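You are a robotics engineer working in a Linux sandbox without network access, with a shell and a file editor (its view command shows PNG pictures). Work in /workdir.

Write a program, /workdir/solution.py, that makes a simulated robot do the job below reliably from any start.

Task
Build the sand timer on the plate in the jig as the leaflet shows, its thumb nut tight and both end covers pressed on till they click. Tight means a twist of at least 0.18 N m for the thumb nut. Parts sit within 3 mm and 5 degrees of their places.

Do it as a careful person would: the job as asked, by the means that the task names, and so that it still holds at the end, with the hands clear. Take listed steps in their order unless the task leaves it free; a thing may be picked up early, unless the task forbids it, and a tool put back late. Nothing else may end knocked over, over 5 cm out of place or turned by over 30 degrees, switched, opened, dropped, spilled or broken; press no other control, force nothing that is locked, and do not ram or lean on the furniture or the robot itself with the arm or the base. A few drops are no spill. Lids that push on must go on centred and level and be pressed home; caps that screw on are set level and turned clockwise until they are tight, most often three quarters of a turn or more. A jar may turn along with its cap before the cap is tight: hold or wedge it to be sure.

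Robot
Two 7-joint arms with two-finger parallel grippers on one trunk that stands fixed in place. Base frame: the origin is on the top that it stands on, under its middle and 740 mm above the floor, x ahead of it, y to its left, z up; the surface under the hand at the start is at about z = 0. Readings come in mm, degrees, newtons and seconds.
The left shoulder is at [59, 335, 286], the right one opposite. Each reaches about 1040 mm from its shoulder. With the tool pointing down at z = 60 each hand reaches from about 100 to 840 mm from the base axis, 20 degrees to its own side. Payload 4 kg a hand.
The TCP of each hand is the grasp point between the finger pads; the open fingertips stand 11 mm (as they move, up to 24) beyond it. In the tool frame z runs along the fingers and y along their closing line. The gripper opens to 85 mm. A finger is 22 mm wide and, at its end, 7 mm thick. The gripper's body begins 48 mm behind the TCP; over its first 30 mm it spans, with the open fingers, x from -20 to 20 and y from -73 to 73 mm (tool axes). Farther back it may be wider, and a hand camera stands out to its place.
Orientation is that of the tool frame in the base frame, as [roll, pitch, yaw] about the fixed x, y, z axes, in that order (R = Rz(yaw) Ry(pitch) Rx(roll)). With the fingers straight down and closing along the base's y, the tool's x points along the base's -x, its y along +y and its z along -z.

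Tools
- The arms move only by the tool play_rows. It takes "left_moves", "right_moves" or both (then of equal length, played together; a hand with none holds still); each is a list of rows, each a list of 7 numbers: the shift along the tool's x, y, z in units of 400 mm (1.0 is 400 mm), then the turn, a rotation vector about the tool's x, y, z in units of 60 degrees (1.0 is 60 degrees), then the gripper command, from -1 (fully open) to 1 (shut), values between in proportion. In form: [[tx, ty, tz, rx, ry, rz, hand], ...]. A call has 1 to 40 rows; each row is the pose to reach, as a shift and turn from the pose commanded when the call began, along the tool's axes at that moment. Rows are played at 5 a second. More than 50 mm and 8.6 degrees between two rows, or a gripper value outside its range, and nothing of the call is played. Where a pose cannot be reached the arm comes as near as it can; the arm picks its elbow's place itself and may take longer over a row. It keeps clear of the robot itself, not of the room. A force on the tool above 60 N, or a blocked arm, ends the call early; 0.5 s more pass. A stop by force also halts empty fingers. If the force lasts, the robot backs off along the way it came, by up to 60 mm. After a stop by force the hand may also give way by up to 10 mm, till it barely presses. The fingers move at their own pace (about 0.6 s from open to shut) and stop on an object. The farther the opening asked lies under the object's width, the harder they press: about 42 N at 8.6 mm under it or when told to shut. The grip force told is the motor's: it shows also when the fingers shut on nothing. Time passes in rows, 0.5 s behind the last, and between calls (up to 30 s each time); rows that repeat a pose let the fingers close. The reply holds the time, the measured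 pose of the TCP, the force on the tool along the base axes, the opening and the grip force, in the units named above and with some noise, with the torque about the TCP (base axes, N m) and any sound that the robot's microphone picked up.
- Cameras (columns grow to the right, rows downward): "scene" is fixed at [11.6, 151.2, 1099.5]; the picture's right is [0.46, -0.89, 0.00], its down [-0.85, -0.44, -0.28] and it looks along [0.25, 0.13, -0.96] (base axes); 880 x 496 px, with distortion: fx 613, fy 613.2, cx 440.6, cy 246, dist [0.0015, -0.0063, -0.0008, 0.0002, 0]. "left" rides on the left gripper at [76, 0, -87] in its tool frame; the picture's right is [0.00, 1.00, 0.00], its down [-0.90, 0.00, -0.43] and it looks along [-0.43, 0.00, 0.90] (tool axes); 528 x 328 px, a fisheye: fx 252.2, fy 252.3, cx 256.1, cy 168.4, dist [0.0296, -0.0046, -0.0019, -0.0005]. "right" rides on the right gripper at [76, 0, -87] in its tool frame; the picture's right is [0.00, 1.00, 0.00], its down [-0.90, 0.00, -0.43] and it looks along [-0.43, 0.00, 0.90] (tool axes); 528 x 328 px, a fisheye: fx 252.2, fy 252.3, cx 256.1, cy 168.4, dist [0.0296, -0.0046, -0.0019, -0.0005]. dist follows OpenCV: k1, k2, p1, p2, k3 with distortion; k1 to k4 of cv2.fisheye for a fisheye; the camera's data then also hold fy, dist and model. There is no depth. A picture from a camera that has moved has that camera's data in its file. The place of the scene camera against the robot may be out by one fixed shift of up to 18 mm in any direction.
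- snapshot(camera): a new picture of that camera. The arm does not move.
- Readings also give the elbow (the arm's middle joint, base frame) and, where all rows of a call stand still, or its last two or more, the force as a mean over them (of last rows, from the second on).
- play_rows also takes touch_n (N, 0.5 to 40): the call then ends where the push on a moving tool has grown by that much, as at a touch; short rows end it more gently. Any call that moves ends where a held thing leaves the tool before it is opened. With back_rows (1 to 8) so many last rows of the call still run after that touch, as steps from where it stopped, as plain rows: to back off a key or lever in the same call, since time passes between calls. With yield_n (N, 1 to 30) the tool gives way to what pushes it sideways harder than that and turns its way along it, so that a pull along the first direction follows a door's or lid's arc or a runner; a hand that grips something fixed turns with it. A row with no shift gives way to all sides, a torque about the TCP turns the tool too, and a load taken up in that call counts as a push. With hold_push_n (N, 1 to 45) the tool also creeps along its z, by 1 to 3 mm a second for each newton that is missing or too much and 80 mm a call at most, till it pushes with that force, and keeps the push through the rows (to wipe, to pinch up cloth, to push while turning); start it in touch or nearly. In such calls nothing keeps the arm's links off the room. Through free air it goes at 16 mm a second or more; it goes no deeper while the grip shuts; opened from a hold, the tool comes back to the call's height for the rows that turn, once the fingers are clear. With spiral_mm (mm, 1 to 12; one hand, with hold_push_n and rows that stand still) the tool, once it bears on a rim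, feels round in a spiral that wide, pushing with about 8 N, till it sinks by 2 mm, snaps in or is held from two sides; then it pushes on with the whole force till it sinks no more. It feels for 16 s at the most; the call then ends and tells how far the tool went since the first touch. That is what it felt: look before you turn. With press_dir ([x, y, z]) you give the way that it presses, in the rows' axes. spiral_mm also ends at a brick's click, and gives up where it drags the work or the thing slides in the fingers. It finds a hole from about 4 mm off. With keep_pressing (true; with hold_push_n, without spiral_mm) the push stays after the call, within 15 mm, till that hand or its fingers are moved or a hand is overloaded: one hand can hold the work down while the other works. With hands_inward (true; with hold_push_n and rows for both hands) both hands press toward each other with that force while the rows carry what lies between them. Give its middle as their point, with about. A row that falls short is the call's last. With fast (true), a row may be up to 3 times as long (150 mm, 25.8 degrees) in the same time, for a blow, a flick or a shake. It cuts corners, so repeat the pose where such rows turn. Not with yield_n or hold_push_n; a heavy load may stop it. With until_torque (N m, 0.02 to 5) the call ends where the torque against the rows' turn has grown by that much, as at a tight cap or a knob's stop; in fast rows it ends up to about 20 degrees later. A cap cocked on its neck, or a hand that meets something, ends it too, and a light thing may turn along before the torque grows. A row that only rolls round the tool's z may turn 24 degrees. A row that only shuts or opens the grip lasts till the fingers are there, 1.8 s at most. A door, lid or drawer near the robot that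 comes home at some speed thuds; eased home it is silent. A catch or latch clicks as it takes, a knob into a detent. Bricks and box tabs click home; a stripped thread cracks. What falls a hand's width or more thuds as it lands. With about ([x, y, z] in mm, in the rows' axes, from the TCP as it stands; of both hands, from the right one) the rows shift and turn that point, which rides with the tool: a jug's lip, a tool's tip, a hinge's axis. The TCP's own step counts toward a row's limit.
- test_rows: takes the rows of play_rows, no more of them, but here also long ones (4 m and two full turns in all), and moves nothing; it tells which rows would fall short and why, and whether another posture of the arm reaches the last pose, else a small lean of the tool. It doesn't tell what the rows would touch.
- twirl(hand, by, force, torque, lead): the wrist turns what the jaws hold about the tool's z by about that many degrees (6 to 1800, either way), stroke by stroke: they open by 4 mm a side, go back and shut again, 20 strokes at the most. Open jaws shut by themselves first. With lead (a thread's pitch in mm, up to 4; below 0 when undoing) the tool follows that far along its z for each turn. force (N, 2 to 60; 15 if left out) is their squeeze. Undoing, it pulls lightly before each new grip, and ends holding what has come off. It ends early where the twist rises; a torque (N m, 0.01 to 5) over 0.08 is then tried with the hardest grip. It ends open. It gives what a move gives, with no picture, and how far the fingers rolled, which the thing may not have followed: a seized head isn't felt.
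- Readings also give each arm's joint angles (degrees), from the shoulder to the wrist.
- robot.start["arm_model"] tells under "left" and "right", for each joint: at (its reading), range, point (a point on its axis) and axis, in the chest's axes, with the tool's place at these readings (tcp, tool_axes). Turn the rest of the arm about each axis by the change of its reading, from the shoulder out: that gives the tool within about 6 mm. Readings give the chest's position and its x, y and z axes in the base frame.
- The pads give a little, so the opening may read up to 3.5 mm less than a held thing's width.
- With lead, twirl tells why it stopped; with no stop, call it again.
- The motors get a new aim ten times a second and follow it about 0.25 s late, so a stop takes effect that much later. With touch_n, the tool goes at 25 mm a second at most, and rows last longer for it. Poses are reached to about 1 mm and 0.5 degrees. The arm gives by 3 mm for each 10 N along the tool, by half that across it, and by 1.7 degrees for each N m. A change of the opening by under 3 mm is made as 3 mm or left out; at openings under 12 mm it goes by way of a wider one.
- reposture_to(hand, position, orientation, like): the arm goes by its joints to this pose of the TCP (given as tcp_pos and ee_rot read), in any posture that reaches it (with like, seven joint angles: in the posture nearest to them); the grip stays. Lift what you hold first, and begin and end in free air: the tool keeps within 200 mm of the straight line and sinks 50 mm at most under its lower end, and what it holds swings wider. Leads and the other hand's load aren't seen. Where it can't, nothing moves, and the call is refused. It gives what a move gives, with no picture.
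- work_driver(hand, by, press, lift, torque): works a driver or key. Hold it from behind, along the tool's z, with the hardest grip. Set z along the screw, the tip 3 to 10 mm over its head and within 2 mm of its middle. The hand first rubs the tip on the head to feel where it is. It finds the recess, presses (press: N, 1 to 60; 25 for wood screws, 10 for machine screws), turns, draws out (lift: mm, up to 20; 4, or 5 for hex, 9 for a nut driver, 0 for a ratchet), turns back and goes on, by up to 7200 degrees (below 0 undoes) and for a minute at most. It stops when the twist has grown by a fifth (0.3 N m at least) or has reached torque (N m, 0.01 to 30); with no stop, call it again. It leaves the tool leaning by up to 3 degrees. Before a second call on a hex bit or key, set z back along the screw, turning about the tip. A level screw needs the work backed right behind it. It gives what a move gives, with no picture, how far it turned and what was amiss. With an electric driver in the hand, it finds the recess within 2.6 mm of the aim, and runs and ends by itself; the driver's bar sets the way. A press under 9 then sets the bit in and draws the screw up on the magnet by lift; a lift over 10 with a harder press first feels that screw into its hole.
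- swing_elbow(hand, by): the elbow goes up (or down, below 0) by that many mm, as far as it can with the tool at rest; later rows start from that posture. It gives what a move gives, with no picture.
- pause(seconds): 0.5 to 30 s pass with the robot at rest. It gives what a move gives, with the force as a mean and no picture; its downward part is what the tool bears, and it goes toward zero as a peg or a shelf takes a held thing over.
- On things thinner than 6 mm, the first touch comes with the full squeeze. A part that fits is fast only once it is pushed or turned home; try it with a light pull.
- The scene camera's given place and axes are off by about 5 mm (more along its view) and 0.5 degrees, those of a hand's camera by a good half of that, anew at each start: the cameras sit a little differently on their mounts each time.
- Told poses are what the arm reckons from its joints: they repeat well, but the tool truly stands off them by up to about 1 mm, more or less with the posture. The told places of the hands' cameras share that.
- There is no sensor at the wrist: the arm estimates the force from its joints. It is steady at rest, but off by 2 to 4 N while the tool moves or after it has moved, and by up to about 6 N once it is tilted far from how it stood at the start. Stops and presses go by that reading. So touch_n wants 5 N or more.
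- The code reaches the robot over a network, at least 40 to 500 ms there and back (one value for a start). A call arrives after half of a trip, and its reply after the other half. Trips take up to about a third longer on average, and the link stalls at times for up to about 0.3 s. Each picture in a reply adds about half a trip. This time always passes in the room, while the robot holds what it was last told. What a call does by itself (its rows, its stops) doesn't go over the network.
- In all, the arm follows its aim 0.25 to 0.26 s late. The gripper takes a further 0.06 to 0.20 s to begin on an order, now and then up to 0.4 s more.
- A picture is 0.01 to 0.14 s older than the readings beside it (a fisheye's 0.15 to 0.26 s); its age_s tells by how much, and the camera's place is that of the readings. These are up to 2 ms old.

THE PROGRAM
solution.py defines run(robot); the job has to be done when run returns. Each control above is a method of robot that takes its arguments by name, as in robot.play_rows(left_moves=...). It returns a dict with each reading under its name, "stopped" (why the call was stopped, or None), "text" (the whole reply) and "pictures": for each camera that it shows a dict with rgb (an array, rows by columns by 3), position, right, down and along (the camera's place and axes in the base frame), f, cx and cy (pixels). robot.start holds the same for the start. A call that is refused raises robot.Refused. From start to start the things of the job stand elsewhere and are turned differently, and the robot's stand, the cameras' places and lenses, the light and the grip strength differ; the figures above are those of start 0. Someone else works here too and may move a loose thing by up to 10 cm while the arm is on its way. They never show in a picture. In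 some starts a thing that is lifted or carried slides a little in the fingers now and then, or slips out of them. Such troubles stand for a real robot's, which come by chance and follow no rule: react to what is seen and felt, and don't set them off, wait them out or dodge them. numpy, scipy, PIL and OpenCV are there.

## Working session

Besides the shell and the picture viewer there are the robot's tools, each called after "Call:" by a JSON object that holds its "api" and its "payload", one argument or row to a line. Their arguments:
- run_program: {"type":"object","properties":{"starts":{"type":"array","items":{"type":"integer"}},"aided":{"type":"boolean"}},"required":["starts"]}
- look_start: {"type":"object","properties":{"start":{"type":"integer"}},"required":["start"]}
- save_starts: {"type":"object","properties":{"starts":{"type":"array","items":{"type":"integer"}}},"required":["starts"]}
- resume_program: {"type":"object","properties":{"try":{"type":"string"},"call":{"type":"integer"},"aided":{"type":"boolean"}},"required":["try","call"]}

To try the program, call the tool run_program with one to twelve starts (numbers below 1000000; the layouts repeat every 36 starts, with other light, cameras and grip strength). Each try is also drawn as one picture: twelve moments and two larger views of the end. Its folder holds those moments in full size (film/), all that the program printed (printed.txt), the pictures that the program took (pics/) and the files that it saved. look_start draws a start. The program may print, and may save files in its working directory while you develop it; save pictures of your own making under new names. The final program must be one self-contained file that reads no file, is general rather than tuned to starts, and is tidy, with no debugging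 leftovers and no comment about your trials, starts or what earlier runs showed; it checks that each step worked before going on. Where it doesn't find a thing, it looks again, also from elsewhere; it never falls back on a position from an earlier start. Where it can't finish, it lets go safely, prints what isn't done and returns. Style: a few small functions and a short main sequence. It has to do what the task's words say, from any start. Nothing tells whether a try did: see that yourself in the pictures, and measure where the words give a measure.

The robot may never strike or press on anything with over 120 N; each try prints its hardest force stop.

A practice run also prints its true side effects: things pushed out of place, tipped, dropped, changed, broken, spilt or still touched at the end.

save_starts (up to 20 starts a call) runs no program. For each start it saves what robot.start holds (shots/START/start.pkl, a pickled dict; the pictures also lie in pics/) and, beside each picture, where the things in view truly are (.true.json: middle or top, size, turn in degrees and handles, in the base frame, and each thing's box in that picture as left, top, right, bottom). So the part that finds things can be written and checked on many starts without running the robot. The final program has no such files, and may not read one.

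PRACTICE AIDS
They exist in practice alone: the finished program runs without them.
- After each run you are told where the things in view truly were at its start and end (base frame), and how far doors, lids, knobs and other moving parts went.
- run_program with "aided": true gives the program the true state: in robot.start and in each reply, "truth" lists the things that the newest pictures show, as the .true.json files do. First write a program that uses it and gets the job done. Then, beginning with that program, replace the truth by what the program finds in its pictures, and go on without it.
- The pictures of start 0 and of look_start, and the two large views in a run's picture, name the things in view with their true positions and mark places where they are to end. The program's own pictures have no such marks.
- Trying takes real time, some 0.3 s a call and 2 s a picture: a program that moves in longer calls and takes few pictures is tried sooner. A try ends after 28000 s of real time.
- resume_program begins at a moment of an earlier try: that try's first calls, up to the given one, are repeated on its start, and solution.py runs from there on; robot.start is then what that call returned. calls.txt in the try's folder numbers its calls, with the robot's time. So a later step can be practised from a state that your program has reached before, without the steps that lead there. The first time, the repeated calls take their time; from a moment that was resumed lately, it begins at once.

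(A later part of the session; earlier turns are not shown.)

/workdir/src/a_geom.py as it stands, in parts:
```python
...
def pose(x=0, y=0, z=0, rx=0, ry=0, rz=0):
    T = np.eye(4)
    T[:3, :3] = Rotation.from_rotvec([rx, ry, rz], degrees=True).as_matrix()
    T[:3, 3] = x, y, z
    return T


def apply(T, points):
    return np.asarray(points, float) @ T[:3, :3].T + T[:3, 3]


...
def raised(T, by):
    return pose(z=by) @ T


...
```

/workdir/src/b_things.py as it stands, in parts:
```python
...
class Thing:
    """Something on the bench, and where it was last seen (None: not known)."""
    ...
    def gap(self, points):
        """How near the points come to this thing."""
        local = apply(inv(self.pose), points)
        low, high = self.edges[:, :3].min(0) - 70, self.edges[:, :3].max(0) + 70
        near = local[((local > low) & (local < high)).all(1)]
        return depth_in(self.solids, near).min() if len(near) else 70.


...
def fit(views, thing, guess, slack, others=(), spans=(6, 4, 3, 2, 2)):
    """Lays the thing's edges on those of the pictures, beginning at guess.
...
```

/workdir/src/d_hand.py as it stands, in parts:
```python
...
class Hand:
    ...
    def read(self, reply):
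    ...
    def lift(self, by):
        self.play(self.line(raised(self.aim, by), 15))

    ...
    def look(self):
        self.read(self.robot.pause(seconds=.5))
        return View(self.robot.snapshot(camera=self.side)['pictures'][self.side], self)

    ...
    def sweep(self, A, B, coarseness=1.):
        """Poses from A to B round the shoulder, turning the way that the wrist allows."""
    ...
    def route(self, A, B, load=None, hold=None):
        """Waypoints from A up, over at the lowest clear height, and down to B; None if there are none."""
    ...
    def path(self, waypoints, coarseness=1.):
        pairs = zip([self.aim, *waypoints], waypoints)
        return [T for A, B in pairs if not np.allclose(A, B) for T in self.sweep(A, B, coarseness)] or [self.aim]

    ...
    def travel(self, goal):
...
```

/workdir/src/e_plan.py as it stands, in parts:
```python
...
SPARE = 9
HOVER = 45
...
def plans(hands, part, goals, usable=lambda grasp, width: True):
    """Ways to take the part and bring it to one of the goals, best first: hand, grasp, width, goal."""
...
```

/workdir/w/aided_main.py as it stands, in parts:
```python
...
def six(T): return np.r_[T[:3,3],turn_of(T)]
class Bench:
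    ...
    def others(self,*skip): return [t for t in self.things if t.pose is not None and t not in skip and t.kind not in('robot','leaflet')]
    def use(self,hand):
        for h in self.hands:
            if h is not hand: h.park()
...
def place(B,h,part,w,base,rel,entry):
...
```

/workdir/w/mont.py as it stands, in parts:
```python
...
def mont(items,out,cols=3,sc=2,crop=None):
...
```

```bash
cd /workdir && cat w/aided_main.py w/collect.py w/mont.py w/cam.py
```

```text
import pickle,time
np.set_printoptions(precision=2,suppress=True,linewidth=170)
REC=[]
def six(T): return np.r_[T[:3,3],turn_of(T)]
class Bench:
    def __init__(self, robot):
        self.robot=robot
        self.things=[Thing(k) for k in ('robot','jig','racks','leaflet','disc','board','washer','nut','glass')]+[Thing('cover',f'cover {i}') for i in (1,2)]
        self.by={t.name:t for t in self.things}
        self.by['robot'].pose=np.eye(4)
        self.hands=[Hand(robot,s,self.things) for s in('left','right')]
    def others(self,*skip): return [t for t in self.things if t.pose is not None and t not in skip and t.kind not in('robot','leaflet')]
    def use(self,hand):
        for h in self.hands:
            if h is not hand: h.park()
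def truth(B,tr):
    c=0
    for t in tr:
        k={'wall plate':'jig','spacer disc':'disc','scale board':'board','brass washer':'washer','thumb nut':'nut','sand glass':'glass','end cover':'cover','leaflet':'leaflet'}.get(t['name'])
        if not k: continue
        if k=='cover': c+=1;k=f'cover {c}'
        z=0 if k=='jig' else t['centre'][2] if k=='glass' else t['foot_top_z'][0]
        B.by[k].pose=pose(*t['centre'][:2],z,rz=t['yaw'])
    B.by['racks'].pose=B.by['jig'].pose
def showtruth(B,name):
    o=B.robot.pause(seconds=.5)
    print('   truth',[(t['name'],t['centre'],t['yaw'],t['tilt'],t['foot_top_z']) for t in o.get('truth',[]) if name in t['name']])
def look(h,tag):
    v=h.look();REC.append((tag,v.picture,v.tool,v.opening,h.side));return v
def calibrate(B,h):
    B.use(h);jig=B.by['jig'];views=[];b=h.polar(jig.pose)[1]
    for tw in(-100,0,100):
        h.travel(tool(*jig.pose[:2,3],150,b+tw));views.append(look(h,'cal'))
    T=jig.pose
    for spans in((12,8,6,4,3),(4,3,2,2)):
        T,q,c=fit(views,jig,T,[8,8,1,.1,.1,3,4,4,4,.5,.5,.5],B.others(jig,B.by['racks']),spans);h.camera_error=h.camera_error@c
    print('cal',h.side,six(T),q,six(h.camera_error));jig.pose=B.by['racks'].pose=T
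def pick(B,h,part,G,w):
    h.jaws=w+SPARE
    h.travel(raised(part.pose@G,HOVER));v=look(h,'hover '+part.name)
    T,q,_=fit([v],part,part.pose,[5,5,.3,.3,.3,5 if part.kind in('board','glass','cover') else .01],B.others(part),(8,6,4,3,2,2));print(' hover',six(inv(part.pose)@T),round(q,2));part.pose=T
    h.settle(raised(T@G,16));t=h.lower(16);print(' low',t,h.pose[:3,3]-(T@G)[:3,3])
    h.grip(w-12);print(' grip',h.opening)
    v=look(h,'gripped '+part.name)
    T,q,_=fit([v],part,part.pose,[5,5,.1,.1,.1,5 if part.kind in('board','glass','cover') else .01],B.others(part),(4,3,2,2));print(' gripped',six(inv(part.pose)@T),round(q,2));part.pose=T
    h.held,h.hold=part,inv(h.pose)@T;print(' hold',six(G@h.hold))
    h.lift(20)
def snd(o): return [l for l in o['text'].split('\n') if not l.startswith(('left_','right_','chest','clock')) and 'joints allow' not in l]
def place(B,h,part,w,base,rel,entry):
    h.travel(raised(base.pose@rel@inv(h.hold),entry+10));v=look(h,'over '+part.name)
    T,q,_=fit([v],part,part.pose,[3,3,3,1,5,1 if part.kind in('board','glass','cover') else .01],B.others(part),(4,3,2,2));print(' inhand',six(inv(part.pose)@T),round(q,2))
    T,q,_=fit([v],base,base.pose,[3,3,1,.05,.05,1],B.others(base,B.by['racks']),(6,4,3,2,2));print(' base',six(inv(base.pose)@T),round(q,2));base.pose=T
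    goal=base.pose@rel@inv(h.hold)
    h.settle(raised(goal,entry+3))
    t=h.lower(entry+5);print(' lowered',t,h.pose[:3,3]-goal[:3,3])
    if h.pose[2,3]-goal[2,3]>3 and part.kind!='glass':
        o=h.play([h.aim]*3,hold_push_n=10 if part.kind!='cover' else 30,spiral_mm=4);print(' spiral',h.pose[:3,3]-goal[:3,3],snd(o),o[h.side+'_wrist_force'])
    if part.kind=='cover':
        o=h.play([h.aim]*8,hold_push_n=32);print(' press',h.pose[:3,3]-goal[:3,3],snd(o),o[h.side+'_wrist_force'])
    if part.kind=='nut':
        h.held=None
        for k in range(5):
            o=h.read(B.robot.twirl(hand=h.side,by=1800,force=20,torque=.25,lead=1));print(' twirl',h.pose[:3,3]-goal[:3,3],snd(o),o['stopped'],o['clock'],h.opening);showtruth(B,'nut')
            if 'twist' in o['text'] or 'tight' in o['text']: break
        h.aim=h.pose
    h.held=None;h.grip(w+SPARE);h.lift(HOVER);part.pose=base.pose@rel;part.fitted=True
    v=look(h,'done '+part.name)
    T,q,_=fit([v],part,part.pose,[3,3,3,1,1,1 if part.kind in('board','glass','cover') else .01],B.others(part),(4,3,2,2));print(' done',six(inv(part.pose)@T),round(q,2))
    showtruth(B,part.kind)
def run(robot):
    B=Bench(robot);truth(B,robot.start['truth']);b=B.by
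    try:
        for h in B.hands: h.park()
        for h in B.hands: calibrate(B,h)
        for name,base,rel,entry in[('disc','jig',pose(z=24),32),('board','jig',pose(z=30),26),('washer','jig',pose(z=42),14),('nut','jig',pose(z=45),11),('glass','board',pose(z=39.5),20),('cover 1','board',pose(123,0,39.5),10),('cover 2','board',pose(-123,0,39.5),10)]:
            part,base=b[name],b[base];print(name);t0=time.time()
            rels=[rel@pose(rz=a) for a in (ANY_WAY if name in('disc','washer','nut') else(0,180))]
            P=plans(B.hands,part,[base.pose@r for r in rels],lambda G,w:w!=34 and (name!='nut' or G[2,2]<-.999))
            h,G,w,goal=P[0];print(' plan',len(P),h.side,six(G),time.time()-t0)
            B.use(h);pick(B,h,part,G,w);place(B,h,part,w,base,inv(base.pose)@goal,entry)
        for h in B.hands: h.park()
    finally: pickle.dump(REC,open('rec.pkl','wb'))
import pickle
np.set_printoptions(precision=2,suppress=True,linewidth=150)
class Hand:
    def __init__(s,robot,side):
        s.r=robot;s.side=side;s.sign=1 if side=='left' else -1;s.sh=np.array([60,330*s.sign,286.]);s.read(robot.start);s.aim=s.T;s.g=-1
    def read(s,o):
        T=np.eye(4);T[:3,:3]=Rotation.from_euler('xyz',o[s.side+'_ee_rot'],degrees=True).as_matrix();T[:3,3]=o[s.side+'_tcp_pos'];s.T=T
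        s.q=np.array(o[s.side+'_joint angles']);s.el=np.array(o[s.side+'_elbow'])
    def polar(s,T):
        d=T[:2,3]-s.sh[:2];az=np.degrees(np.arctan2(d[1],d[0]))
        return np.array([norm(d),az,T[2,3],wrap(np.degrees(np.arctan2(T[0,1],-T[1,1]))-az)])
    def sweep(s,A,B):
        a,b=s.polar(A),s.polar(B)
        if abs(a[3])>120: a[3]+=360*round((-s.sign*s.q[6]-a[3])/360)
        ra,rb=pose(rz=-a[1]-a[3])@A,pose(rz=-b[1]-b[3])@B;rest=turn_of(inv(ra)@rb);d=b-a
        n=int(max(np.hypot(norm(d[[0,2]]),np.radians(d[1])*max(a[0],b[0]))/45,(abs(d[1]+d[3])+norm(rest))/8))+1
        out=[]
        for t in np.arange(1,n+1)/n:
            r,az,z,tw=a+t*d;T=pose(rz=az+tw)@ra@pose(0,0,0,*(rest*t));T[:3,3]=s.sh[0]+r*np.cos(np.radians(az)),s.sh[1]+r*np.sin(np.radians(az)),z;out.append(T)
        return out
    def play(s,P):
        while P:
            part,P=P[:20],P[20:]
            rows=[[*map(float,np.r_[D[:3,3]/400,turn_of(D)/60]),s.g] for D in [inv(s.aim)@T for T in part]]
            o=s.r.play_rows(**{s.side+'_moves':rows});s.read(o);s.aim=part[-1]
        return o
    def go(s,T):
        o=s.play(s.sweep(s.aim,T));e=s.T[:3,3]-T[:3,3]
        if norm(e)>2 or o['stopped']:print('SHORT',s.side,T[:3,3],e,o['stopped'],s.q)
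        return e
def run(robot):
    H=[Hand(robot,'left'),Hand(robot,'right')];V=[]
    for h in H:
        T=h.aim.copy();T[2,3]=380;h.go(T);h.go(tool(190,687*h.sign,380,70*h.sign))
    for h in H:
        for x,y,lean in [(230,480,12),(460,330,12),(690,130,22),(250,130,12)]:
            h.go(tool(x,y*h.sign,380,0,lean));q=h.q.round();el=h.el
            h.read(robot.pause(seconds=.5))
            V.append((robot.snapshot(camera=h.side)['pictures'][h.side],h.T,h.side))
        h.go(tool(190,687*h.sign,380,70*h.sign))
    V.append((robot.snapshot(camera='scene')['pictures']['scene'],None,'scene'))
    pickle.dump(V,open('views.pkl','wb'))
    if TEST:
        h=H[0];T=tool(400,300,400,0)
        print('go',h.go(T),h.q,h.el)
        o=robot.swing_elbow(hand='left',by=200);h.read(o);print(o['text'][-500:],h.T[:3,3]-T[:3,3])
        for k in range(4): print('same',h.go(T))
        for k in range(8): T=pose(0,0,-3)@T;print('down',h.go(T),turn_of(h.T@inv(T)))
        for k in range(6): T=pose(.3,0,0)@T;print('x',h.go(T))
        for k in range(3): h.read(robot.pause(seconds=1));print('pause',h.T[:3,3]-T[:3,3])
        for k in range(4): T=pose(0,0,-10)@T;h.play([T]*4);print('down rep',h.T[:3,3]-T[:3,3])
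import cv2,numpy as np,pickle,sys
def mont(items,out,cols=3,sc=2,crop=None):
    ims=[]
    for n,im in items:
        im=np.ascontiguousarray(im[...,::-1])
        if crop: im=im[crop[1]:crop[3],crop[0]:crop[2]]
        im=cv2.resize(im,None,fx=sc,fy=sc,interpolation=cv2.INTER_CUBIC)
        cv2.putText(im,str(n),(5,20),0,.6,(255,0,255),2);ims.append(im)
    while len(ims)%cols: ims.append(ims[0]*0)
    cv2.imwrite(out,np.vstack([np.hstack(ims[i:i+cols]) for i in range(0,len(ims),cols)]))
import numpy as np,cv2
def project(pic,P):
    A=np.array([pic['right'],pic['down'],pic['along']])
    q=(np.asarray(P,float)-pic['position'])@A.T
    r=np.hypot(q[...,0],q[...,1])+1e-9;th=np.arctan2(r,q[...,2]);k=pic['dist'];t2=th*th
    d=th*(1+t2*(k[0]+t2*(k[1]+t2*(k[2]+t2*k[3]))))/r
    return np.stack([pic['cx']+pic['f']*d*q[...,0],pic['cy']+pic['fy']*d*q[...,1]],-1)
def rect(pic,c,u,v,w,h,s,grid=10):
    a,b=np.meshgrid((np.arange(int(w*s))-w*s/2)/s,(np.arange(int(h*s))-h*s/2)/s)
    uv=project(pic,np.array(c)+a[...,None]*np.array(u)+b[...,None]*np.array(v)).astype(np.float32)
    im=cv2.remap(pic['rgb'],uv[...,0],uv[...,1],cv2.INTER_CUBIC)
    if grid:
        ov=im.copy()
        for i in range(-int(w/2//grid),int(w/2//grid)+1):
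            x=int(round(w*s/2+i*grid*s));cv2.line(ov,(x,0),(x,im.shape[0]),(0,0,255) if i else (255,0,0),1)
        for i in range(-int(h/2//grid),int(h/2//grid)+1):
            y=int(round(h*s/2+i*grid*s));cv2.line(ov,(0,y),(im.shape[1],y),(0,0,255) if i else (255,0,0),1)
        im=cv2.addWeighted(im,.7,ov,.3,0)
    return im
```

View /workdir/start0/pics/000_scene.png

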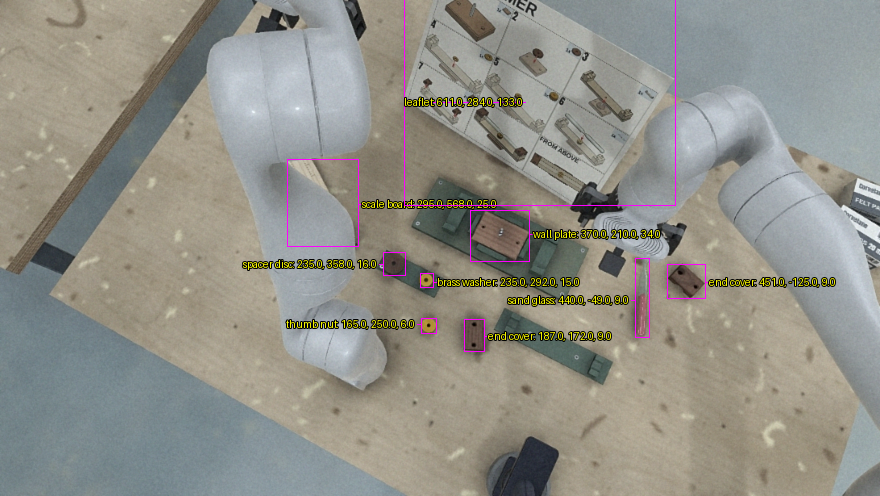

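```bash
cd /workdir && ls runs runs/009_start0 runs/009_start0/* shots/0 shots/0/pics && cat runs/009_start0/printed.txt && python3 -c "
import json;d=json.load(open('shots/0/pics/000_scene.true.json'));print(json.dumps(d)[:3000])"
```

```text
runs/009_start0/calls.txt
runs/009_start0/film.png
runs/009_start0/printed.txt
runs/009_start0/rec.pkl
runs/009_start0/solution.py

runs:
002_start1
004_start0
005_start0
006_start0
007_start0
008_start0
009_start0

runs/009_start0:
calls.txt
film
film.png
pics
printed.txt
rec.pkl
solution.py

runs/009_start0/film:
00_0s.png
01_16s.png
02_22s.png
03_37s.png
04_43s.png
05_59s.png
06_65s.png
07_77s.png
08_83s.png
09_97s.png
10_103s.png
11_111s.png

runs/009_start0/pics:
000_left.json
000_left.png
000_right.json
000_right.png
000_scene.json
000_scene.png
009_left.json
009_left.png
013_left.json
013_left.png
017_left.json
017_left.png
025_right.json
025_right.png
029_right.json
029_right.png
032_right.json
032_right.png
037_right.json
037_right.png
047_right.json
047_right.png
052_right.json
052_right.png
064_right.json
064_right.png
072_left.json
072_left.png
078_left.json
078_left.png

shots/0:
pics
start.pkl

shots/0/pics:
000_left.json
000_left.png
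000_left.true.json
000_right.json
000_right.png
000_right.true.json
000_scene.json
000_scene.png
000_scene.true.json
cal left [369.53 209.29  -0.11   0.01   0.05 -89.97] 0.7930152192088112 [-2.21 -1.24 -1.66 -0.05 -0.05  0.12]
cal right [370.32 211.52  -0.19   0.1    0.11 -89.93] 0.7396024945497064 [-0.08 -0.1  -1.39 -0.23 -0.26 -0.14]
disc
 plan 13 right [ -0.     0.    23.92 155.88  90.     0.  ] 0.671966552734375
 hover [-1.08 -0.11 -0.    0.01 -0.    0.  ] 0.78
 low False [-0.49 -0.48 -1.02]
 grip 40.0
 gripped [-0.34  0.04 -0.    0.   -0.    0.  ] 0.69
 hold [-0.56  0.45 -0.29  0.05 -0.14 -0.1 ]
 inhand [ 1.05  0.33 -0.96  0.05 -1.38  0.  ] 0.67
 base [ 0.21  0.21  0.25 -0.   -0.   -0.03] 0.74
 lowered True [-0.25 -0.38 32.03]
 spiral [ 0.05 -0.48  1.93] ['the right tool went since the first touch: [0.3, -0.5, -29.7]', 'stopped in row 3 (right hand): it sank and bears again, or is held from two sides; the commanded pose is now the measured one'] [0.0, 0.1, 2.0]
 done [ 0.74  0.17  0.62  0.03  0.   -0.  ] 0.87
   truth [('spacer disc', [371.0, 211.0, 29.0], 0.0, 0, [26.0, 32.0])]
board
 plan 13 left [ -0.04  -0.    25.24   0.   168.     0.  ] 0.28595614433288574
 hover [ 4.22 -0.75  0.02  0.   -0.02  2.35] 0.24
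 low False [0.45 0.44 0.24]
 grip 40.4
 gripped [ 0.35  0.2   0.   -0.    0.   -0.27] 0.27
 hold [ 0.97  0.08 -0.24  0.1  -0.02 -0.49]
Traceback (most recent call last):
  File "solution.py", line 584, in run
    B.use(h);pick(B,h,part,G,w);place(B,h,part,w,base,inv(base.pose)@goal,entry)
             ~~~~^^^^^^^^^^^^^^
  File "solution.py", line 551, in pick
    h.lift(20)
    ~~~~~~^^^^
  File "solution.py", line 343, in lift
    self.play(self.line(raised(self.aim, by), 15))
    ~~~~~~~~~^^^^^^^^^^^^^^^^^^^^^^^^^^^^^^^^^^^^^
  File "solution.py", line 321, in play
    raise Slipped('it slipped out of the fingers')
<run_path>.Slipped: it slipped out of the fingers
{"time_s": 0.0, "things": [{"name": "spacer disc", "centre": [235.0, 358.0, 16.0], "size": [40.0, 40.0, 6.0], "yaw": -90.0, "tilt": 0, "foot_top_z": [13.0, 19.0], "box": [383, 252, 405, 275]}, {"name": "brass washer", "centre": [235.0, 292.0, 15.0], "size": [24.0, 24.0, 3.0], "yaw": -90.0, "tilt": 0, "foot_top_z": [13.0, 16.0], "box": [420, 273, 433, 287]}, {"name": "scale board", "centre": [295.0, 568.0, 25.0], "size": [280.0, 52.0, 50.0], "yaw": -124.0, "tilt": 0, "foot_top_z": [0.0, 50.0], "box": [287, 159, 358, 246]}, {"name": "sand glass", "centre": [440.0, -49.0, 9.0], "size": [256.0, 18.0, 18.0], "yaw": -162.0, "tilt": 0, "foot_top_z": [0.0, 18.0], "box": [635, 258, 649, 337]}, {"name": "thumb nut", "centre": [165.0, 250.0, 6.0], "size": [26.0, 26.0, 11.0], "yaw": 176.0, "tilt": 0, "foot_top_z": [0.0, 11.0], "box": [421, 318, 436, 333]}, {"name": "end cover", "centre": [187.0, 172.0, 9.0], "size": [34.0, 52.0, 17.0], "yaw": 116.0, "tilt": 0, "foot_top_z": [0.0, 17.0], "box": [464, 319, 484, 351]}, {"name": "end cover", "centre": [451.0, -125.0, 9.0], "size": [34.0, 52.0, 17.0], "yaw": 162.0, "tilt": 0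, "foot_top_z": [0.0, 17.0], "box": [667, 264, 705, 298]}, {"name": "wall plate", "centre": [370.0, 210.0, 34.0], "size": [90.0, 60.0, 44.0], "yaw": -90.0, "tilt": 0, "foot_top_z": [12.0, 56.0], "box": [470, 210, 529, 261]}, {"name": "leaflet", "centre": [611.0, 284.0, 133.0], "size": [420.0, 193.0, 265.0], "yaw": -98.0, "tilt": 0, "foot_top_z": [0.0, 265.0], "box": [404, -6, 675, 205]}]}
```

```bash
cd /workdir && python3 - <<'E'
s=open('w/aided_main.py').read()
s=s.replace("""def pick(B,h,part,G,w):
    h.jaws=w+SPARE
    h.travel(raised(part.pose@G,HOVER));v=look(h,'hover '+part.name)
    T,q,_=fit([v],part,part.pose,[5,5,.3,.3,.3,5 if part.kind in('board','glass','cover') else .01],B.others(part),(8,6,4,3,2,2));print(' hover',six(inv(part.pose)@T),round(q,2));part.pose=T
""","""NAMES={'wall plate':'jig','spacer disc':'disc','scale board':'board','brass washer':'washer','thumb nut':'nut','sand glass':'glass','end cover':'cover','leaflet':'leaflet'}
def refresh(B,part):
    o=B.robot.snapshot(camera='scene')
    tr=o.get('truth') or B.robot.pause(seconds=.5).get('truth')
    c=[t for t in tr if NAMES.get(t['name'])==part.kind]
    if not c: print(' no truth');return False
    t=min(c,key=lambda t:norm(np.array(t['centre'][:2])-part.pose[:2,3]))
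    z=t['centre'][2] if part.kind=='glass' else t['foot_top_z'][0]
    moved=norm(np.array(t['centre'][:2])-part.pose[:2,3])>6
    if moved: print(' MOVED',t);part.pose=pose(*t['centre'][:2],z,rz=t['yaw'])
    return moved
def pick(B,h,part,G,w):
    h.jaws=w+SPARE
    h.travel(raised(part.pose@G,HOVER));v=look(h,'hover '+part.name)
    if refresh(B,part): return False
    T,q,_=fit([v],part,part.pose,[5,5,.3,.3,.3,5 if part.kind in('board','glass','cover') else .01],B.others(part),(8,6,4,3,2,2));print(' hover',six(inv(part.pose)@T),round(q,2));part.pose=T
""")
s=s.replace("    h.lift(20)\n","    h.lift(20);return True\n")
s=s.replace("""            P=plans(B.hands,part,[base.pose@r for r in rels],lambda G,w:w!=34 and (name!='nut' or G[2,2]<-.999))
            h,G,w,goal=P[0];print(' plan',len(P),h.side,six(G),time.time()-t0)
            B.use(h);pick(B,h,part,G,w);place(B,h,part,w,base,inv(base.pose)@goal,entry)
""","""            while True:
                P=plans(B.hands,part,[base.pose@r for r in rels],lambda G,w:w!=34 and (name!='nut' or G[2,2]<-.999))
                h,G,w,goal=P[0];print(' plan',len(P),h.side,six(G),time.time()-t0)
                B.use(h)
                if pick(B,h,part,G,w): break
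            place(B,h,part,w,base,inv(base.pose)@goal,entry)
""")
s=s.replace("('disc','jig',pose(z=24),32),('board','jig',pose(z=30),26),('washer','jig',pose(z=42),14),('nut','jig',pose(z=45),11)","('disc','jig',pose(z=26),30),('board','jig',pose(z=32),24),('washer','jig',pose(z=44),12),('nut','jig',pose(z=47),9)")
open('w/aided_main.py','w').write(s)
E
cat src/a_geom.py src/b_things.py src/d_hand.py src/e_plan.py w/aided_main.py > solution.py
```

```text
(no output)
```

Call:
{"api": "run_program", "payload": {
  "starts": [0],
  "aided": true
}}

```text
start 0: the program crashed; ended at 537 s after 209 calls; force stops 0; side effects: wj timer plate was pushed out of place; wj timer board is still touched; picture: runs/010_start0/film.png
truly, at the start (base frame, mm): spacer disc middle [235.0, 358.0, 16.0], turned -90.0 degrees; brass washer middle [235.0, 292.0, 15.0], turned -90.0 degrees; scale board middle [295.0, 568.0, 25.0], turned -124.0 degrees; sand glass middle [440.0, -49.0, 9.0], turned -162.0 degrees; thumb nut middle [165.0, 250.0, 6.0], turned 176.0 degrees; end cover middle [187.0, 172.0, 9.0], turned 116.0 degrees; end cover middle [451.0, -125.0, 9.0], turned 162.0 degrees; wall plate middle [370.0, 210.0, 34.0], turned -90.0 degrees; leaflet middle [611.0, 284.0, 133.0], turned -98.0 degrees
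truly, at the end (base frame, mm): brass washer middle [326.0, 330.0, 55.0], turned -40.0 degrees; scale board middle [327.0, 340.0, 48.0], turned 0.0 degrees; sand glass middle [410.0, 194.0, 30.0], turned 62.0 degrees; thumb nut middle [327.0, 336.0, 51.0], turned -127.0 degrees; end cover middle [366.0, 360.0, 21.0], turned 94.0 degrees; end cover middle [451.0, -125.0, 9.0], turned 162.0 degrees; wall plate middle [326.0, 321.0, 61.0], turned 180.0 degrees; leaflet middle [611.0, 284.0, 133.0], turned -98.0 degrees
ruth [('thumb nut', [370.0, 210.0, 54.0], 45.0, 0, [48.0, 59.0])]
 twirl [-0.66 -0.5   1.46] ['fingers rolled: 553.0', 'strokes: 6', 'stopped: the twist at the wrist rose to the torque asked for'] the twist at the wrist rose to the torque asked for 427.8 38.0
   truth [('thumb nut', [370.0, 210.0, 52.0], -152.0, 0, [47.0, 58.0])]
 done [-0.05 -0.24 -0.04  0.05  0.03 -0.  ] 0.78
   truth [('thumb nut', [370.0, 210.0, 52.0], -152.0, 0, [47.0, 58.0])]
glass
 plan 13 left [-36.   -0.   18.8   0.  180.    0. ] 0.5347669124603271
 hover [ 0.8   1.34 -0.01 -0.   -0.02  0.48] 0.73
 low False [-0.1   0.61 -0.18]
 grip 18.0
 gripped [-0.08  0.16 -0.    0.    0.    0.34] 0.62
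 hold [-0.14  0.79  0.31  0.1   0.28  0.12]
 inhand [ 0.07 -0.4  -0.54  0.01 -2.59 -0.46] 0.35
 base [-3.44  0.31  0.06  0.   -0.   -0.06] 0.38
 lowered True [-0.2  -1.16  4.71]
 done [ 0.07 -0.8   0.67 -0.    0.06  0.72] 0.38
   truth [('sand glass', [379.0, 205.0, 71.0], 90.0, 17, [24.0, 117.0])]
cover 1
 plan 10 right [ -0.04   0.    25.74 179.01  -0.    18.82] 0.2448580265045166
 hover [ 0.91 -0.94  0.05  0.    0.03 -0.17] 0.8
 low False [ 0.44 -0.2   0.  ]
 grip 52.0
 gripped [-0.33 -1.28 -0.   -0.    0.   -0.11] 0.75
 hold [ 0.07 -0.93 -0.01  0.1  -0.07 -0.16]
 inhand [ 0.49  0.28 -0.21 -0.05 -1.15  0.08] 0.62
 base [ 1.56 -2.13  0.03  0.    0.   -0.  ] 0.28
 lowered True [0.57 0.53 9.52]
 spiral [ -5.33  30.33 -60.08] ['the right tool went since the first touch: [-5.1, 28.1, -64.8]', 'stops so far: 1'] [1.6, -2.7, 7.6]
 press [ -4.83  32.93 -61.78] ['stops so far: 1'] [-2.6, -13.5, 29.4]
 done [ 0.95 -0.   -0.94 -0.08  0.03 -0.09] 0.92
   truth [('end cover', [366.0, 360.0, 21.0], 94.0, 0, [12.0, 29.0]), ('end cover', [451.0, -125.0, 9.0], 162.0, 0, [0.0, 17.0])]
cover 2
 plan 13 right [ -0.    -0.    23.91   0.   180.     0.  ] 0.22658038139343262
Traceback (most recent call last):
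  File "solution.py", line 598, in run
    if pick(B,h,part,G,w): break
       ~~~~^^^^^^^^^^^^^^
  File "solution.py", line 555, in pick
    h.travel(raised(part.pose@G,HOVER));v=look(h,'hover '+part.name)
    ~~~~~~~~^^^^^^^^^^^^^^^^^^^^^^^^^^^
  File "solution.py", line 426, in travel
    raise Trouble('there is no clear way for the hand')
<run_path>.Trouble: there is no clear way for the hand
```

```bash
cd /workdir && cat runs/010_start0/printed.txt | head -60; cat runs/010_start0/calls.txt | sed -n 60,200p | cut -c1-150
```

```text
cal left [369.69 209.24  -0.11   0.06   0.06 -89.89] 0.797200718807118 [-2.24 -1.11 -1.64 -0.06 -0.05  0.04]
cal right [370.18 211.39  -0.12   0.14   0.11 -89.96] 0.7436938056273338 [-0.06  0.2  -1.57 -0.17 -0.28 -0.13]
disc
 plan 13 right [ -0.     0.    23.92 155.88  90.     0.  ] 0.7115426063537598
 hover [-1.2  -0.08  0.    0.    0.   -0.  ] 0.78
 low False [-0.42 -0.9  -1.22]
 grip 40.0
 gripped [ 0.36 -0.13 -0.    0.   -0.   -0.  ] 0.67
 hold [-0.56  0.34  1.02  0.35 -0.19 -0.4 ]
 inhand [ 0.73 -0.36 -1.38  0.05 -0.7   0.  ] 0.78
 base [ 0.14  0.32  0.25 -0.   -0.   -0.03] 0.77
 lowered True [-0.82 -0.01 28.58]
 spiral [-1.92 -2.01 -0.02] ['the right tool went since the first touch: [-1.2, -2.2, 0.0]'] [-0.5, -2.5, 10.2]
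 done [-0.91 -1.02 -0.24  0.14 -0.03  0.  ] 0.89
   truth [('spacer disc', [369.0, 209.0, 29.0], 2.0, 0, [26.0, 32.0])]
board
 plan 13 left [ -0.04  -0.    25.24   0.   168.     0.  ] 0.3631453514099121
 hover [ 0.9   0.02 -0.09  0.   -0.22  0.4 ] 0.89
 low False [-1.09 -0.05 -0.15]
 grip 52.0
 gripped [-0.42 -0.18 -0.02 -0.    0.   -0.01] 0.91
 hold [-0.89  0.5  -0.06  0.19  0.28 -0.07]
 inhand [-1.12 -0.43  0.09 -0.02  0.2   0.12] 0.93
 base [ 1.64 -0.61 -0.5  -0.   -0.   -0.02] 0.89
 lowered True [-0.79  0.23  0.17]
 done [-1.66  0.32  1.15 -0.21 -0.11  0.02] 0.86
   truth [('scale board', [370.0, 209.0, 57.0], 90.0, 0, [32.0, 82.0])]
washer
 plan 13 right [   0.     -0.     23.01  127.28 -127.28   -0.  ] 0.6590876579284668
 hover [-1.74  0.52 -0.01  0.   -0.    0.  ] 0.88
 low False [ 0.08 -0.54 -0.7 ]
 grip 24.0
 gripped [-0.84  0.85 -0.   -0.    0.    0.  ] 0.68
 hold [-1.46  1.03  0.6  -0.1   0.2   0.  ]
 inhand [ 1.39 -1.16 -1.14  0.08  1.95 -0.  ] 0.65
 base [-1.49  0.7   0.42 -0.    0.    0.02] 0.83
 lowered True [-0.4   0.58 11.94]
 spiral [-1.4  -2.92  2.14] ['the right tool went since the first touch: [-1.2, -3.4, -9.8]', 'stopped in row 3 (right hand): it sank and bears again, or is held from two sides; the commanded pose is now the measured one'] [1.0, 0.6, 0.1]
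 done [ 0.42  1.47 -1.36 -0.11  0.05  0.  ] 0.85
   truth [('brass washer', [370.0, 209.0, 46.0], 150.0, 0, [44.0, 47.0])]
nut
 plan 13 right [   0.     -0.     26.91   23.49 -178.46   -0.  ] 0.5613973140716553
 hover [-0.07 -1.19  0.    0.01 -0.01 -0.  ] 1.0
 low False [-0.46  0.52 -0.11]
 grip 25.2
 gripped [ 0.43 -0.81  0.    0.   -0.   -0.  ] 0.94
 hold [-0.04 -0.67  0.11  0.1   0.01 -0.1 ]
 inhand [-1.1   0.08  0.17 -0.01  0.41  0.  ] 0.94
 base [ 0.05 -0.29 -0.1  -0.    0.    0.01] 0.74
 lowered True [0.24 0.6  9.66]
 spiral [-0.86 -0.    5.76] ['the right tool went since the first touch: [-1.0, -0.8, -3.8]'] [-0.4, -0.7, 7.6]
 twirl [-1.56 -0.3   4.46] ['fingers rolled: 900.0', 'strokes: 6'] None 304.0 38.0
   truth [('thumb nut', [370.0, 210.0, 56.0], 45.0, 0, [50.0, 61.0])]
 twirl [-0.16 -0.    2.86] ['fingers rolled: 720.0', 'strokes: 5'] None 365.0 38.0
   truth [('thumb nut', [370.0, 210.0, 54.0], 45.0, 0, [48.0, 59.0])]
 twirl [-0.66 -0.5   1.46] ['fingers rolled: 553.0', 'strokes: 6', 'stopped: the twist at the wrist rose to the torque asked for'] the twist at the wrist rose to the torque asked for 427.8 38.0
   truth [('thumb nut', [370.0, 210.0, 52.0], -152.0, 0, [47.0, 58.0])]
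 done [-0.05 -0.24 -0.04  0.05  0.03 -0.  ] 0.78
   truth [('thumb nut', [370.0, 210.0, 52.0], -152.0, 0, [47.0, 58.0])]
glass
60 122.0 s snapshot
61 122.2 s snapshot
62 123.2 s play_rows
63 124.0 s play_rows
64 124.8 s play_rows
65 125.7 s play_rows
66 127.5 s play_rows
67 129.0 s play_rows
68 130.1 s pause
69 130.2 s snapshot
70 131.4 s play_rows
71 136.2 s play_rows
72 137.4 s play_rows
73 138.6 s pause
74 138.8 s snapshot
75 139.7 s play_rows
76 140.6 s play_rows
77 141.4 s play_rows
78 142.3 s play_rows
79 145.2 s play_rows
80 146.4 s play_rows
81 147.7 s play_rows
82 148.8 s pause
83 149.0 s snapshot
84 150.2 s pause
85 155.6 s play_rows
86 156.6 s play_rows
87 161.7 s play_rows
88 166.0 s play_rows
89 167.2 s pause
90 167.3 s snapshot
91 167.5 s snapshot
92 168.6 s play_rows
93 169.5 s play_rows
94 170.4 s play_rows
95 171.2 s play_rows
96 173.0 s play_rows
97 174.5 s play_rows
98 175.6 s pause
99 175.7 s snapshot
100 176.9 s play_rows
101 181.7 s play_rows
102 182.8 s pause
103 183.0 s snapshot
104 183.9 s play_rows
105 184.8 s play_rows
106 185.6 s play_rows
107 186.5 s play_rows
108 188.1 s play_rows
109 193.3 s play_rows
110 194.6 s play_rows
111 196.0 s play_rows
112 197.2 s pause
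113 197.3 s snapshot
114 198.5 s pause
115 202.5 s play_rows
116 203.6 s pause
117 203.8 s snapshot
118 204.0 s snapshot
119 204.9 s play_rows
120 205.7 s play_rows
121 206.6 s play_rows
122 207.4 s play_rows
123 209.3 s play_rows
124 210.7 s play_rows
125 211.9 s pause
126 212.0 s snapshot
127 213.1 s play_rows
128 216.6 s play_rows
129 217.8 s pause
130 217.9 s snapshot
131 218.8 s play_rows
132 219.7 s play_rows
133 220.5 s play_rows
134 221.4 s play_rows
135 222.8 s play_rows
136 240.1 s play_rows
137 304.0 s twirl
138 305.1 s pause
139 365.0 s twirl
140 366.1 s pause
141 427.8 s twirl
142 428.9 s pause
143 430.0 s play_rows
144 431.4 s play_rows
145 432.6 s pause
146 432.7 s snapshot
147 434.1 s pause
148 440.3 s play_rows
149 444.1 s play_rows
150 449.6 s play_rows
151 452.5 s play_rows
152 453.6 s pause
153 453.8 s snapshot
154 454.0 s snapshot
155 455.0 s play_rows
156 455.8 s play_rows
157 456.6 s play_rows
158 457.5 s play_rows
159 459.3 s play_rows
160 460.5 s play_rows
161 461.7 s pause
162 461.8 s snapshot
163 462.9 s play_rows
164 466.6 s play_rows
165 468.5 s play_rows
166 469.6 s pause
167 469.7 s snapshot
168 470.7 s play_rows
169 471.5 s play_rows
170 472.3 s play_rows
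171 473.2 s play_rows
172 475.7 s play_rows
173 477.1 s play_rows
174 478.6 s play_rows
175 479.7 s pause
176 479.9 s snapshot
177 481.1 s pause
178 486.1 s play_rows
179 487.0 s play_rows
180 492.6 s play_rows
181 495.6 s play_rows
182 497.3 s swing_elbow
183 498.4 s pause
184 498.5 s snapshot
185 498.7 s snapshot
186 500.4 s play_rows
187 501.3 s play_rows
188 502.1 s play_rows
189 502.9 s play_rows
190 504.8 s play_rows
191 506.2 s play_rows
192 507.4 s pause
193 507.6 s snapshot
194 508.7 s play_rows
195 512.7 s play_rows
196 513.8 s pause
197 514.0 s snapshot
198 515.0 s play_rows
199 515.9 s play_rows
200 516.8 s play_rows
```

View /workdir/runs/010_start0/film.png

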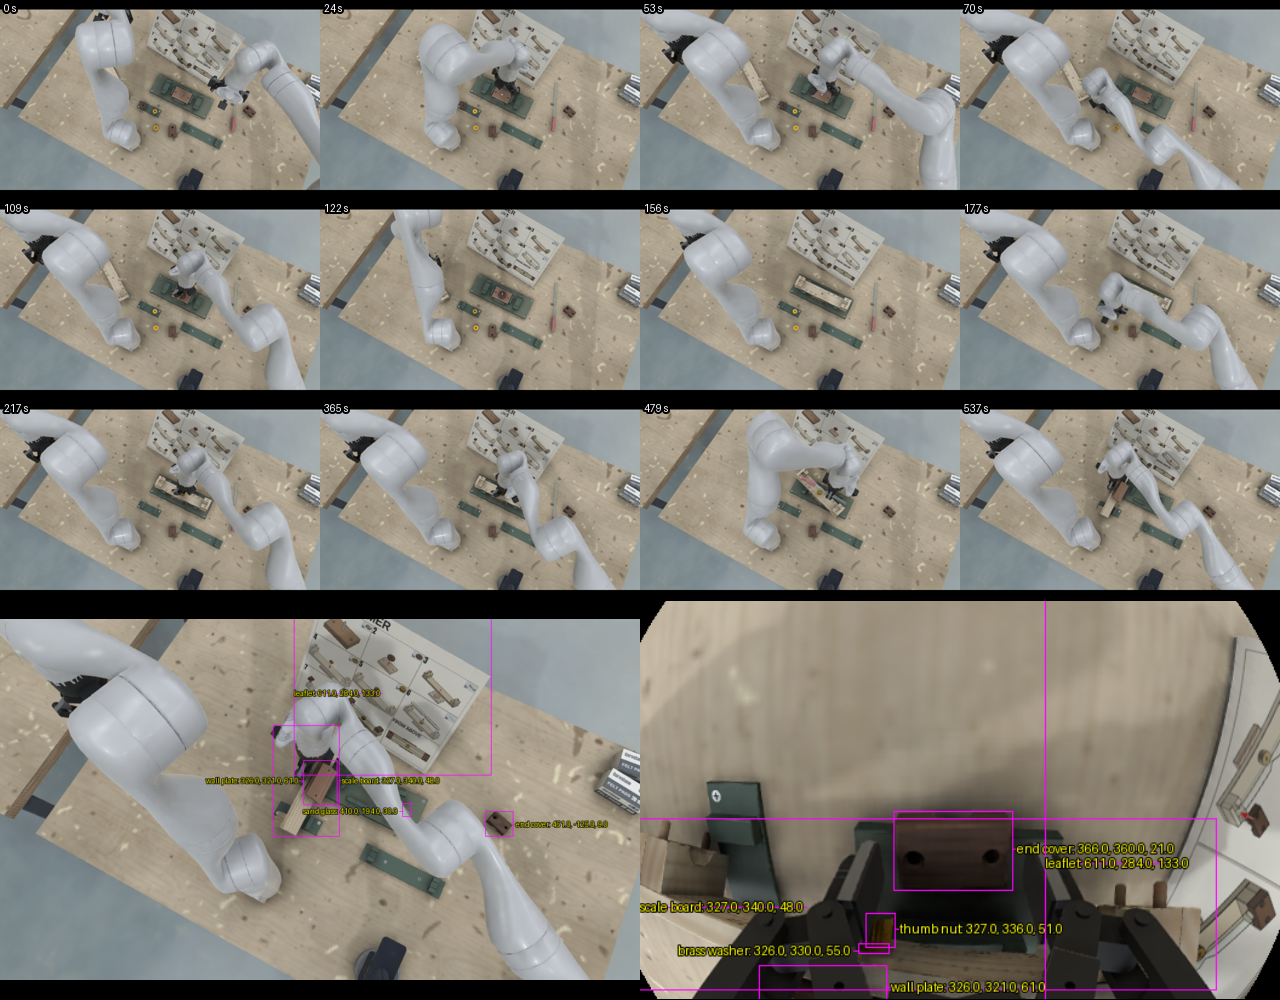

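```bash
cd /workdir && cat > w/showrec.py <<'E'
import sys,pickle;sys.path.insert(0,'w')
from mont import mont
R=pickle.load(open(sys.argv[1]+'/rec.pkl','rb'))
if len(sys.argv)<3:
    for i,r in enumerate(R): print(i,r[0],r[4],r[2][:3,3].round(1),r[3])
else:
    idx=[int(a) for a in sys.argv[2].split(',')]
    mont([(f'{i} {R[i][0]}',R[i][1]['rgb']) for i in idx],'w/a.png',cols=int(sys.argv[3]) if len(sys.argv)>3 else 2,sc=float(sys.argv[4]) if len(sys.argv)>4 else 1.5)
E
python3 w/showrec.py runs/010_start0; python3 w/showrec.py runs/010_start0 20,21,22,23,24,25
```

```text
0 cal left [369.4 209.8 149.9] 85.2
1 cal left [369.9 210.5 150.2] 85.2
2 cal left [369.8 209.9 150.6] 85.2
3 cal right [370.  209.2 149.5] 85.2
4 cal right [370.  209.1 150. ] 85.2
5 cal right [369.8 209.3 149.9] 85.2
6 hover disc right [234.9 358.2  81.4] 49.2
7 gripped disc right [234.6 358.2  35.9] 40.0
8 over disc right [371.4 211.   88.9] 40.0
9 done disc right [368.  207.7  87.2] 48.8
10 hover board left [294.5 567.4  70.2] 61.2
11 gripped board left [293.9 567.4  25.2] 52.0
12 over board left [369.9 211.   92.2] 52.0
13 done board left [369.5 210.1 102. ] 61.6
14 hover washer right [234.  291.5  81.7] 32.8
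15 gripped washer right [235.3 293.2  35.4] 24.0
16 over washer right [368.7 211.5  88.1] 24.0
17 done washer right [368.7 209.9 113.2] 32.8
18 hover nut right [165.2 249.9  71.9] 35.6
19 gripped nut right [164.7 251.3  26.8] 25.2
20 over nut right [371.4 210.4  92.5] 25.2
21 done nut right [370.1 209.6 120. ] 34.0
22 hover glass left [474.3 -38.4  73. ] 27.6
23 gripped glass left [473.6 -38.4  27.3] 18.0
24 over glass left [370.3 170.7 119. ] 18.4
25 done glass left [370.1 169.4 138.7] 26.8
26 hover cover 1 right [188.2 170.9  70.6] 61.2
27 gripped cover 1 right [187.9 173.   25.8] 52.0
28 over cover 1 right [369.2 328.6 117.9] 52.0
29 done cover 1 right [365.2 362.1  57.1] 61.6
```

View /workdir/w/a.png

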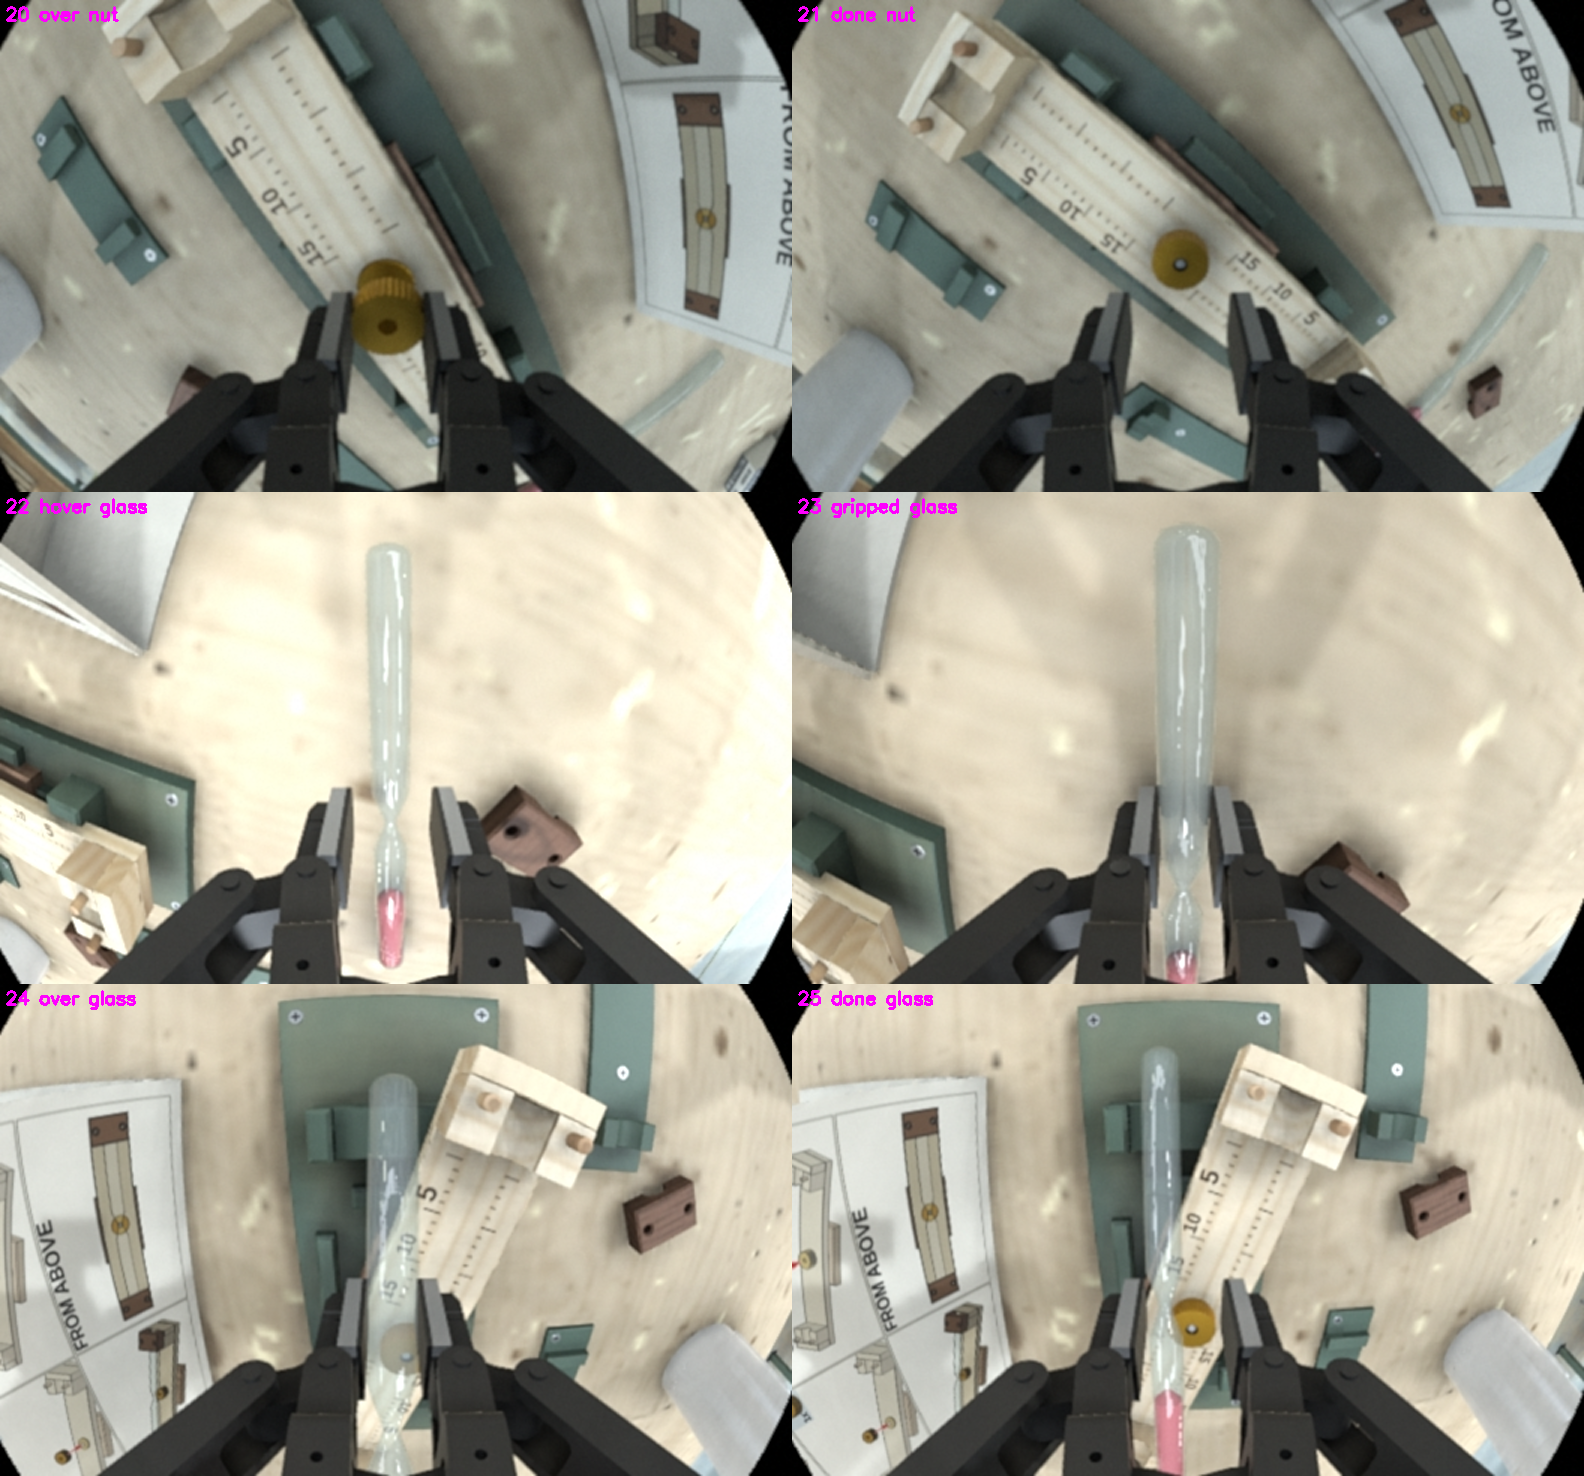

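```bash
cd /workdir && cat src/a_geom.py src/b_things.py src/d_hand.py src/e_plan.py > w/lib.py && cat > w/t.py <<'E'
import sys,pickle;sys.path.insert(0,'w')
from lib import *
np.set_printoptions(precision=1,suppress=True)
R=pickle.load(open('runs/010_start0/rec.pkl','rb'))
class Rb: start=pickle.load(open('shots/0/start.pkl','rb'))
b=Thing('board');b.pose=pose(370,210,32,rz=90);g=Thing('glass');l=Thing('leaflet');l.pose=pose(611,284,0,rz=-98)
h=Hand(Rb,'left',[b,g,l]);h.jaws=6;h.twist=0
A=raised(R[23][2],20);B=R[24][2];hold=inv(R[23][2])@pose(440,-49,9,rz=-162)
w=h.route(A,B,g,hold);print([T[:3,3] for T in w])
pts=apply(hold,np.c_[np.linspace(-128,128,60),np.zeros(60),np.full(60,-9)])
print(np.array([b.gap(apply(T,pts)) for T in h.sweep(w[0],w[1],.5)]))
E
python3 w/t.py
```

```text
[array([473.6, -38.4,  82.2]), array([370.3, 170.7, 126.4]), array([370.3, 170.7, 119. ])]
[70.  70.  70.  70.  61.7 43.2 27.5 13.2  0.9 -1.1  0.4 -1.6  3.6  5.3
  6.9  8.6 11.2 12.6 13.4 15.  16.6 18.3 19.5 13.5 13.3 13.2 14.7 16.2]
```

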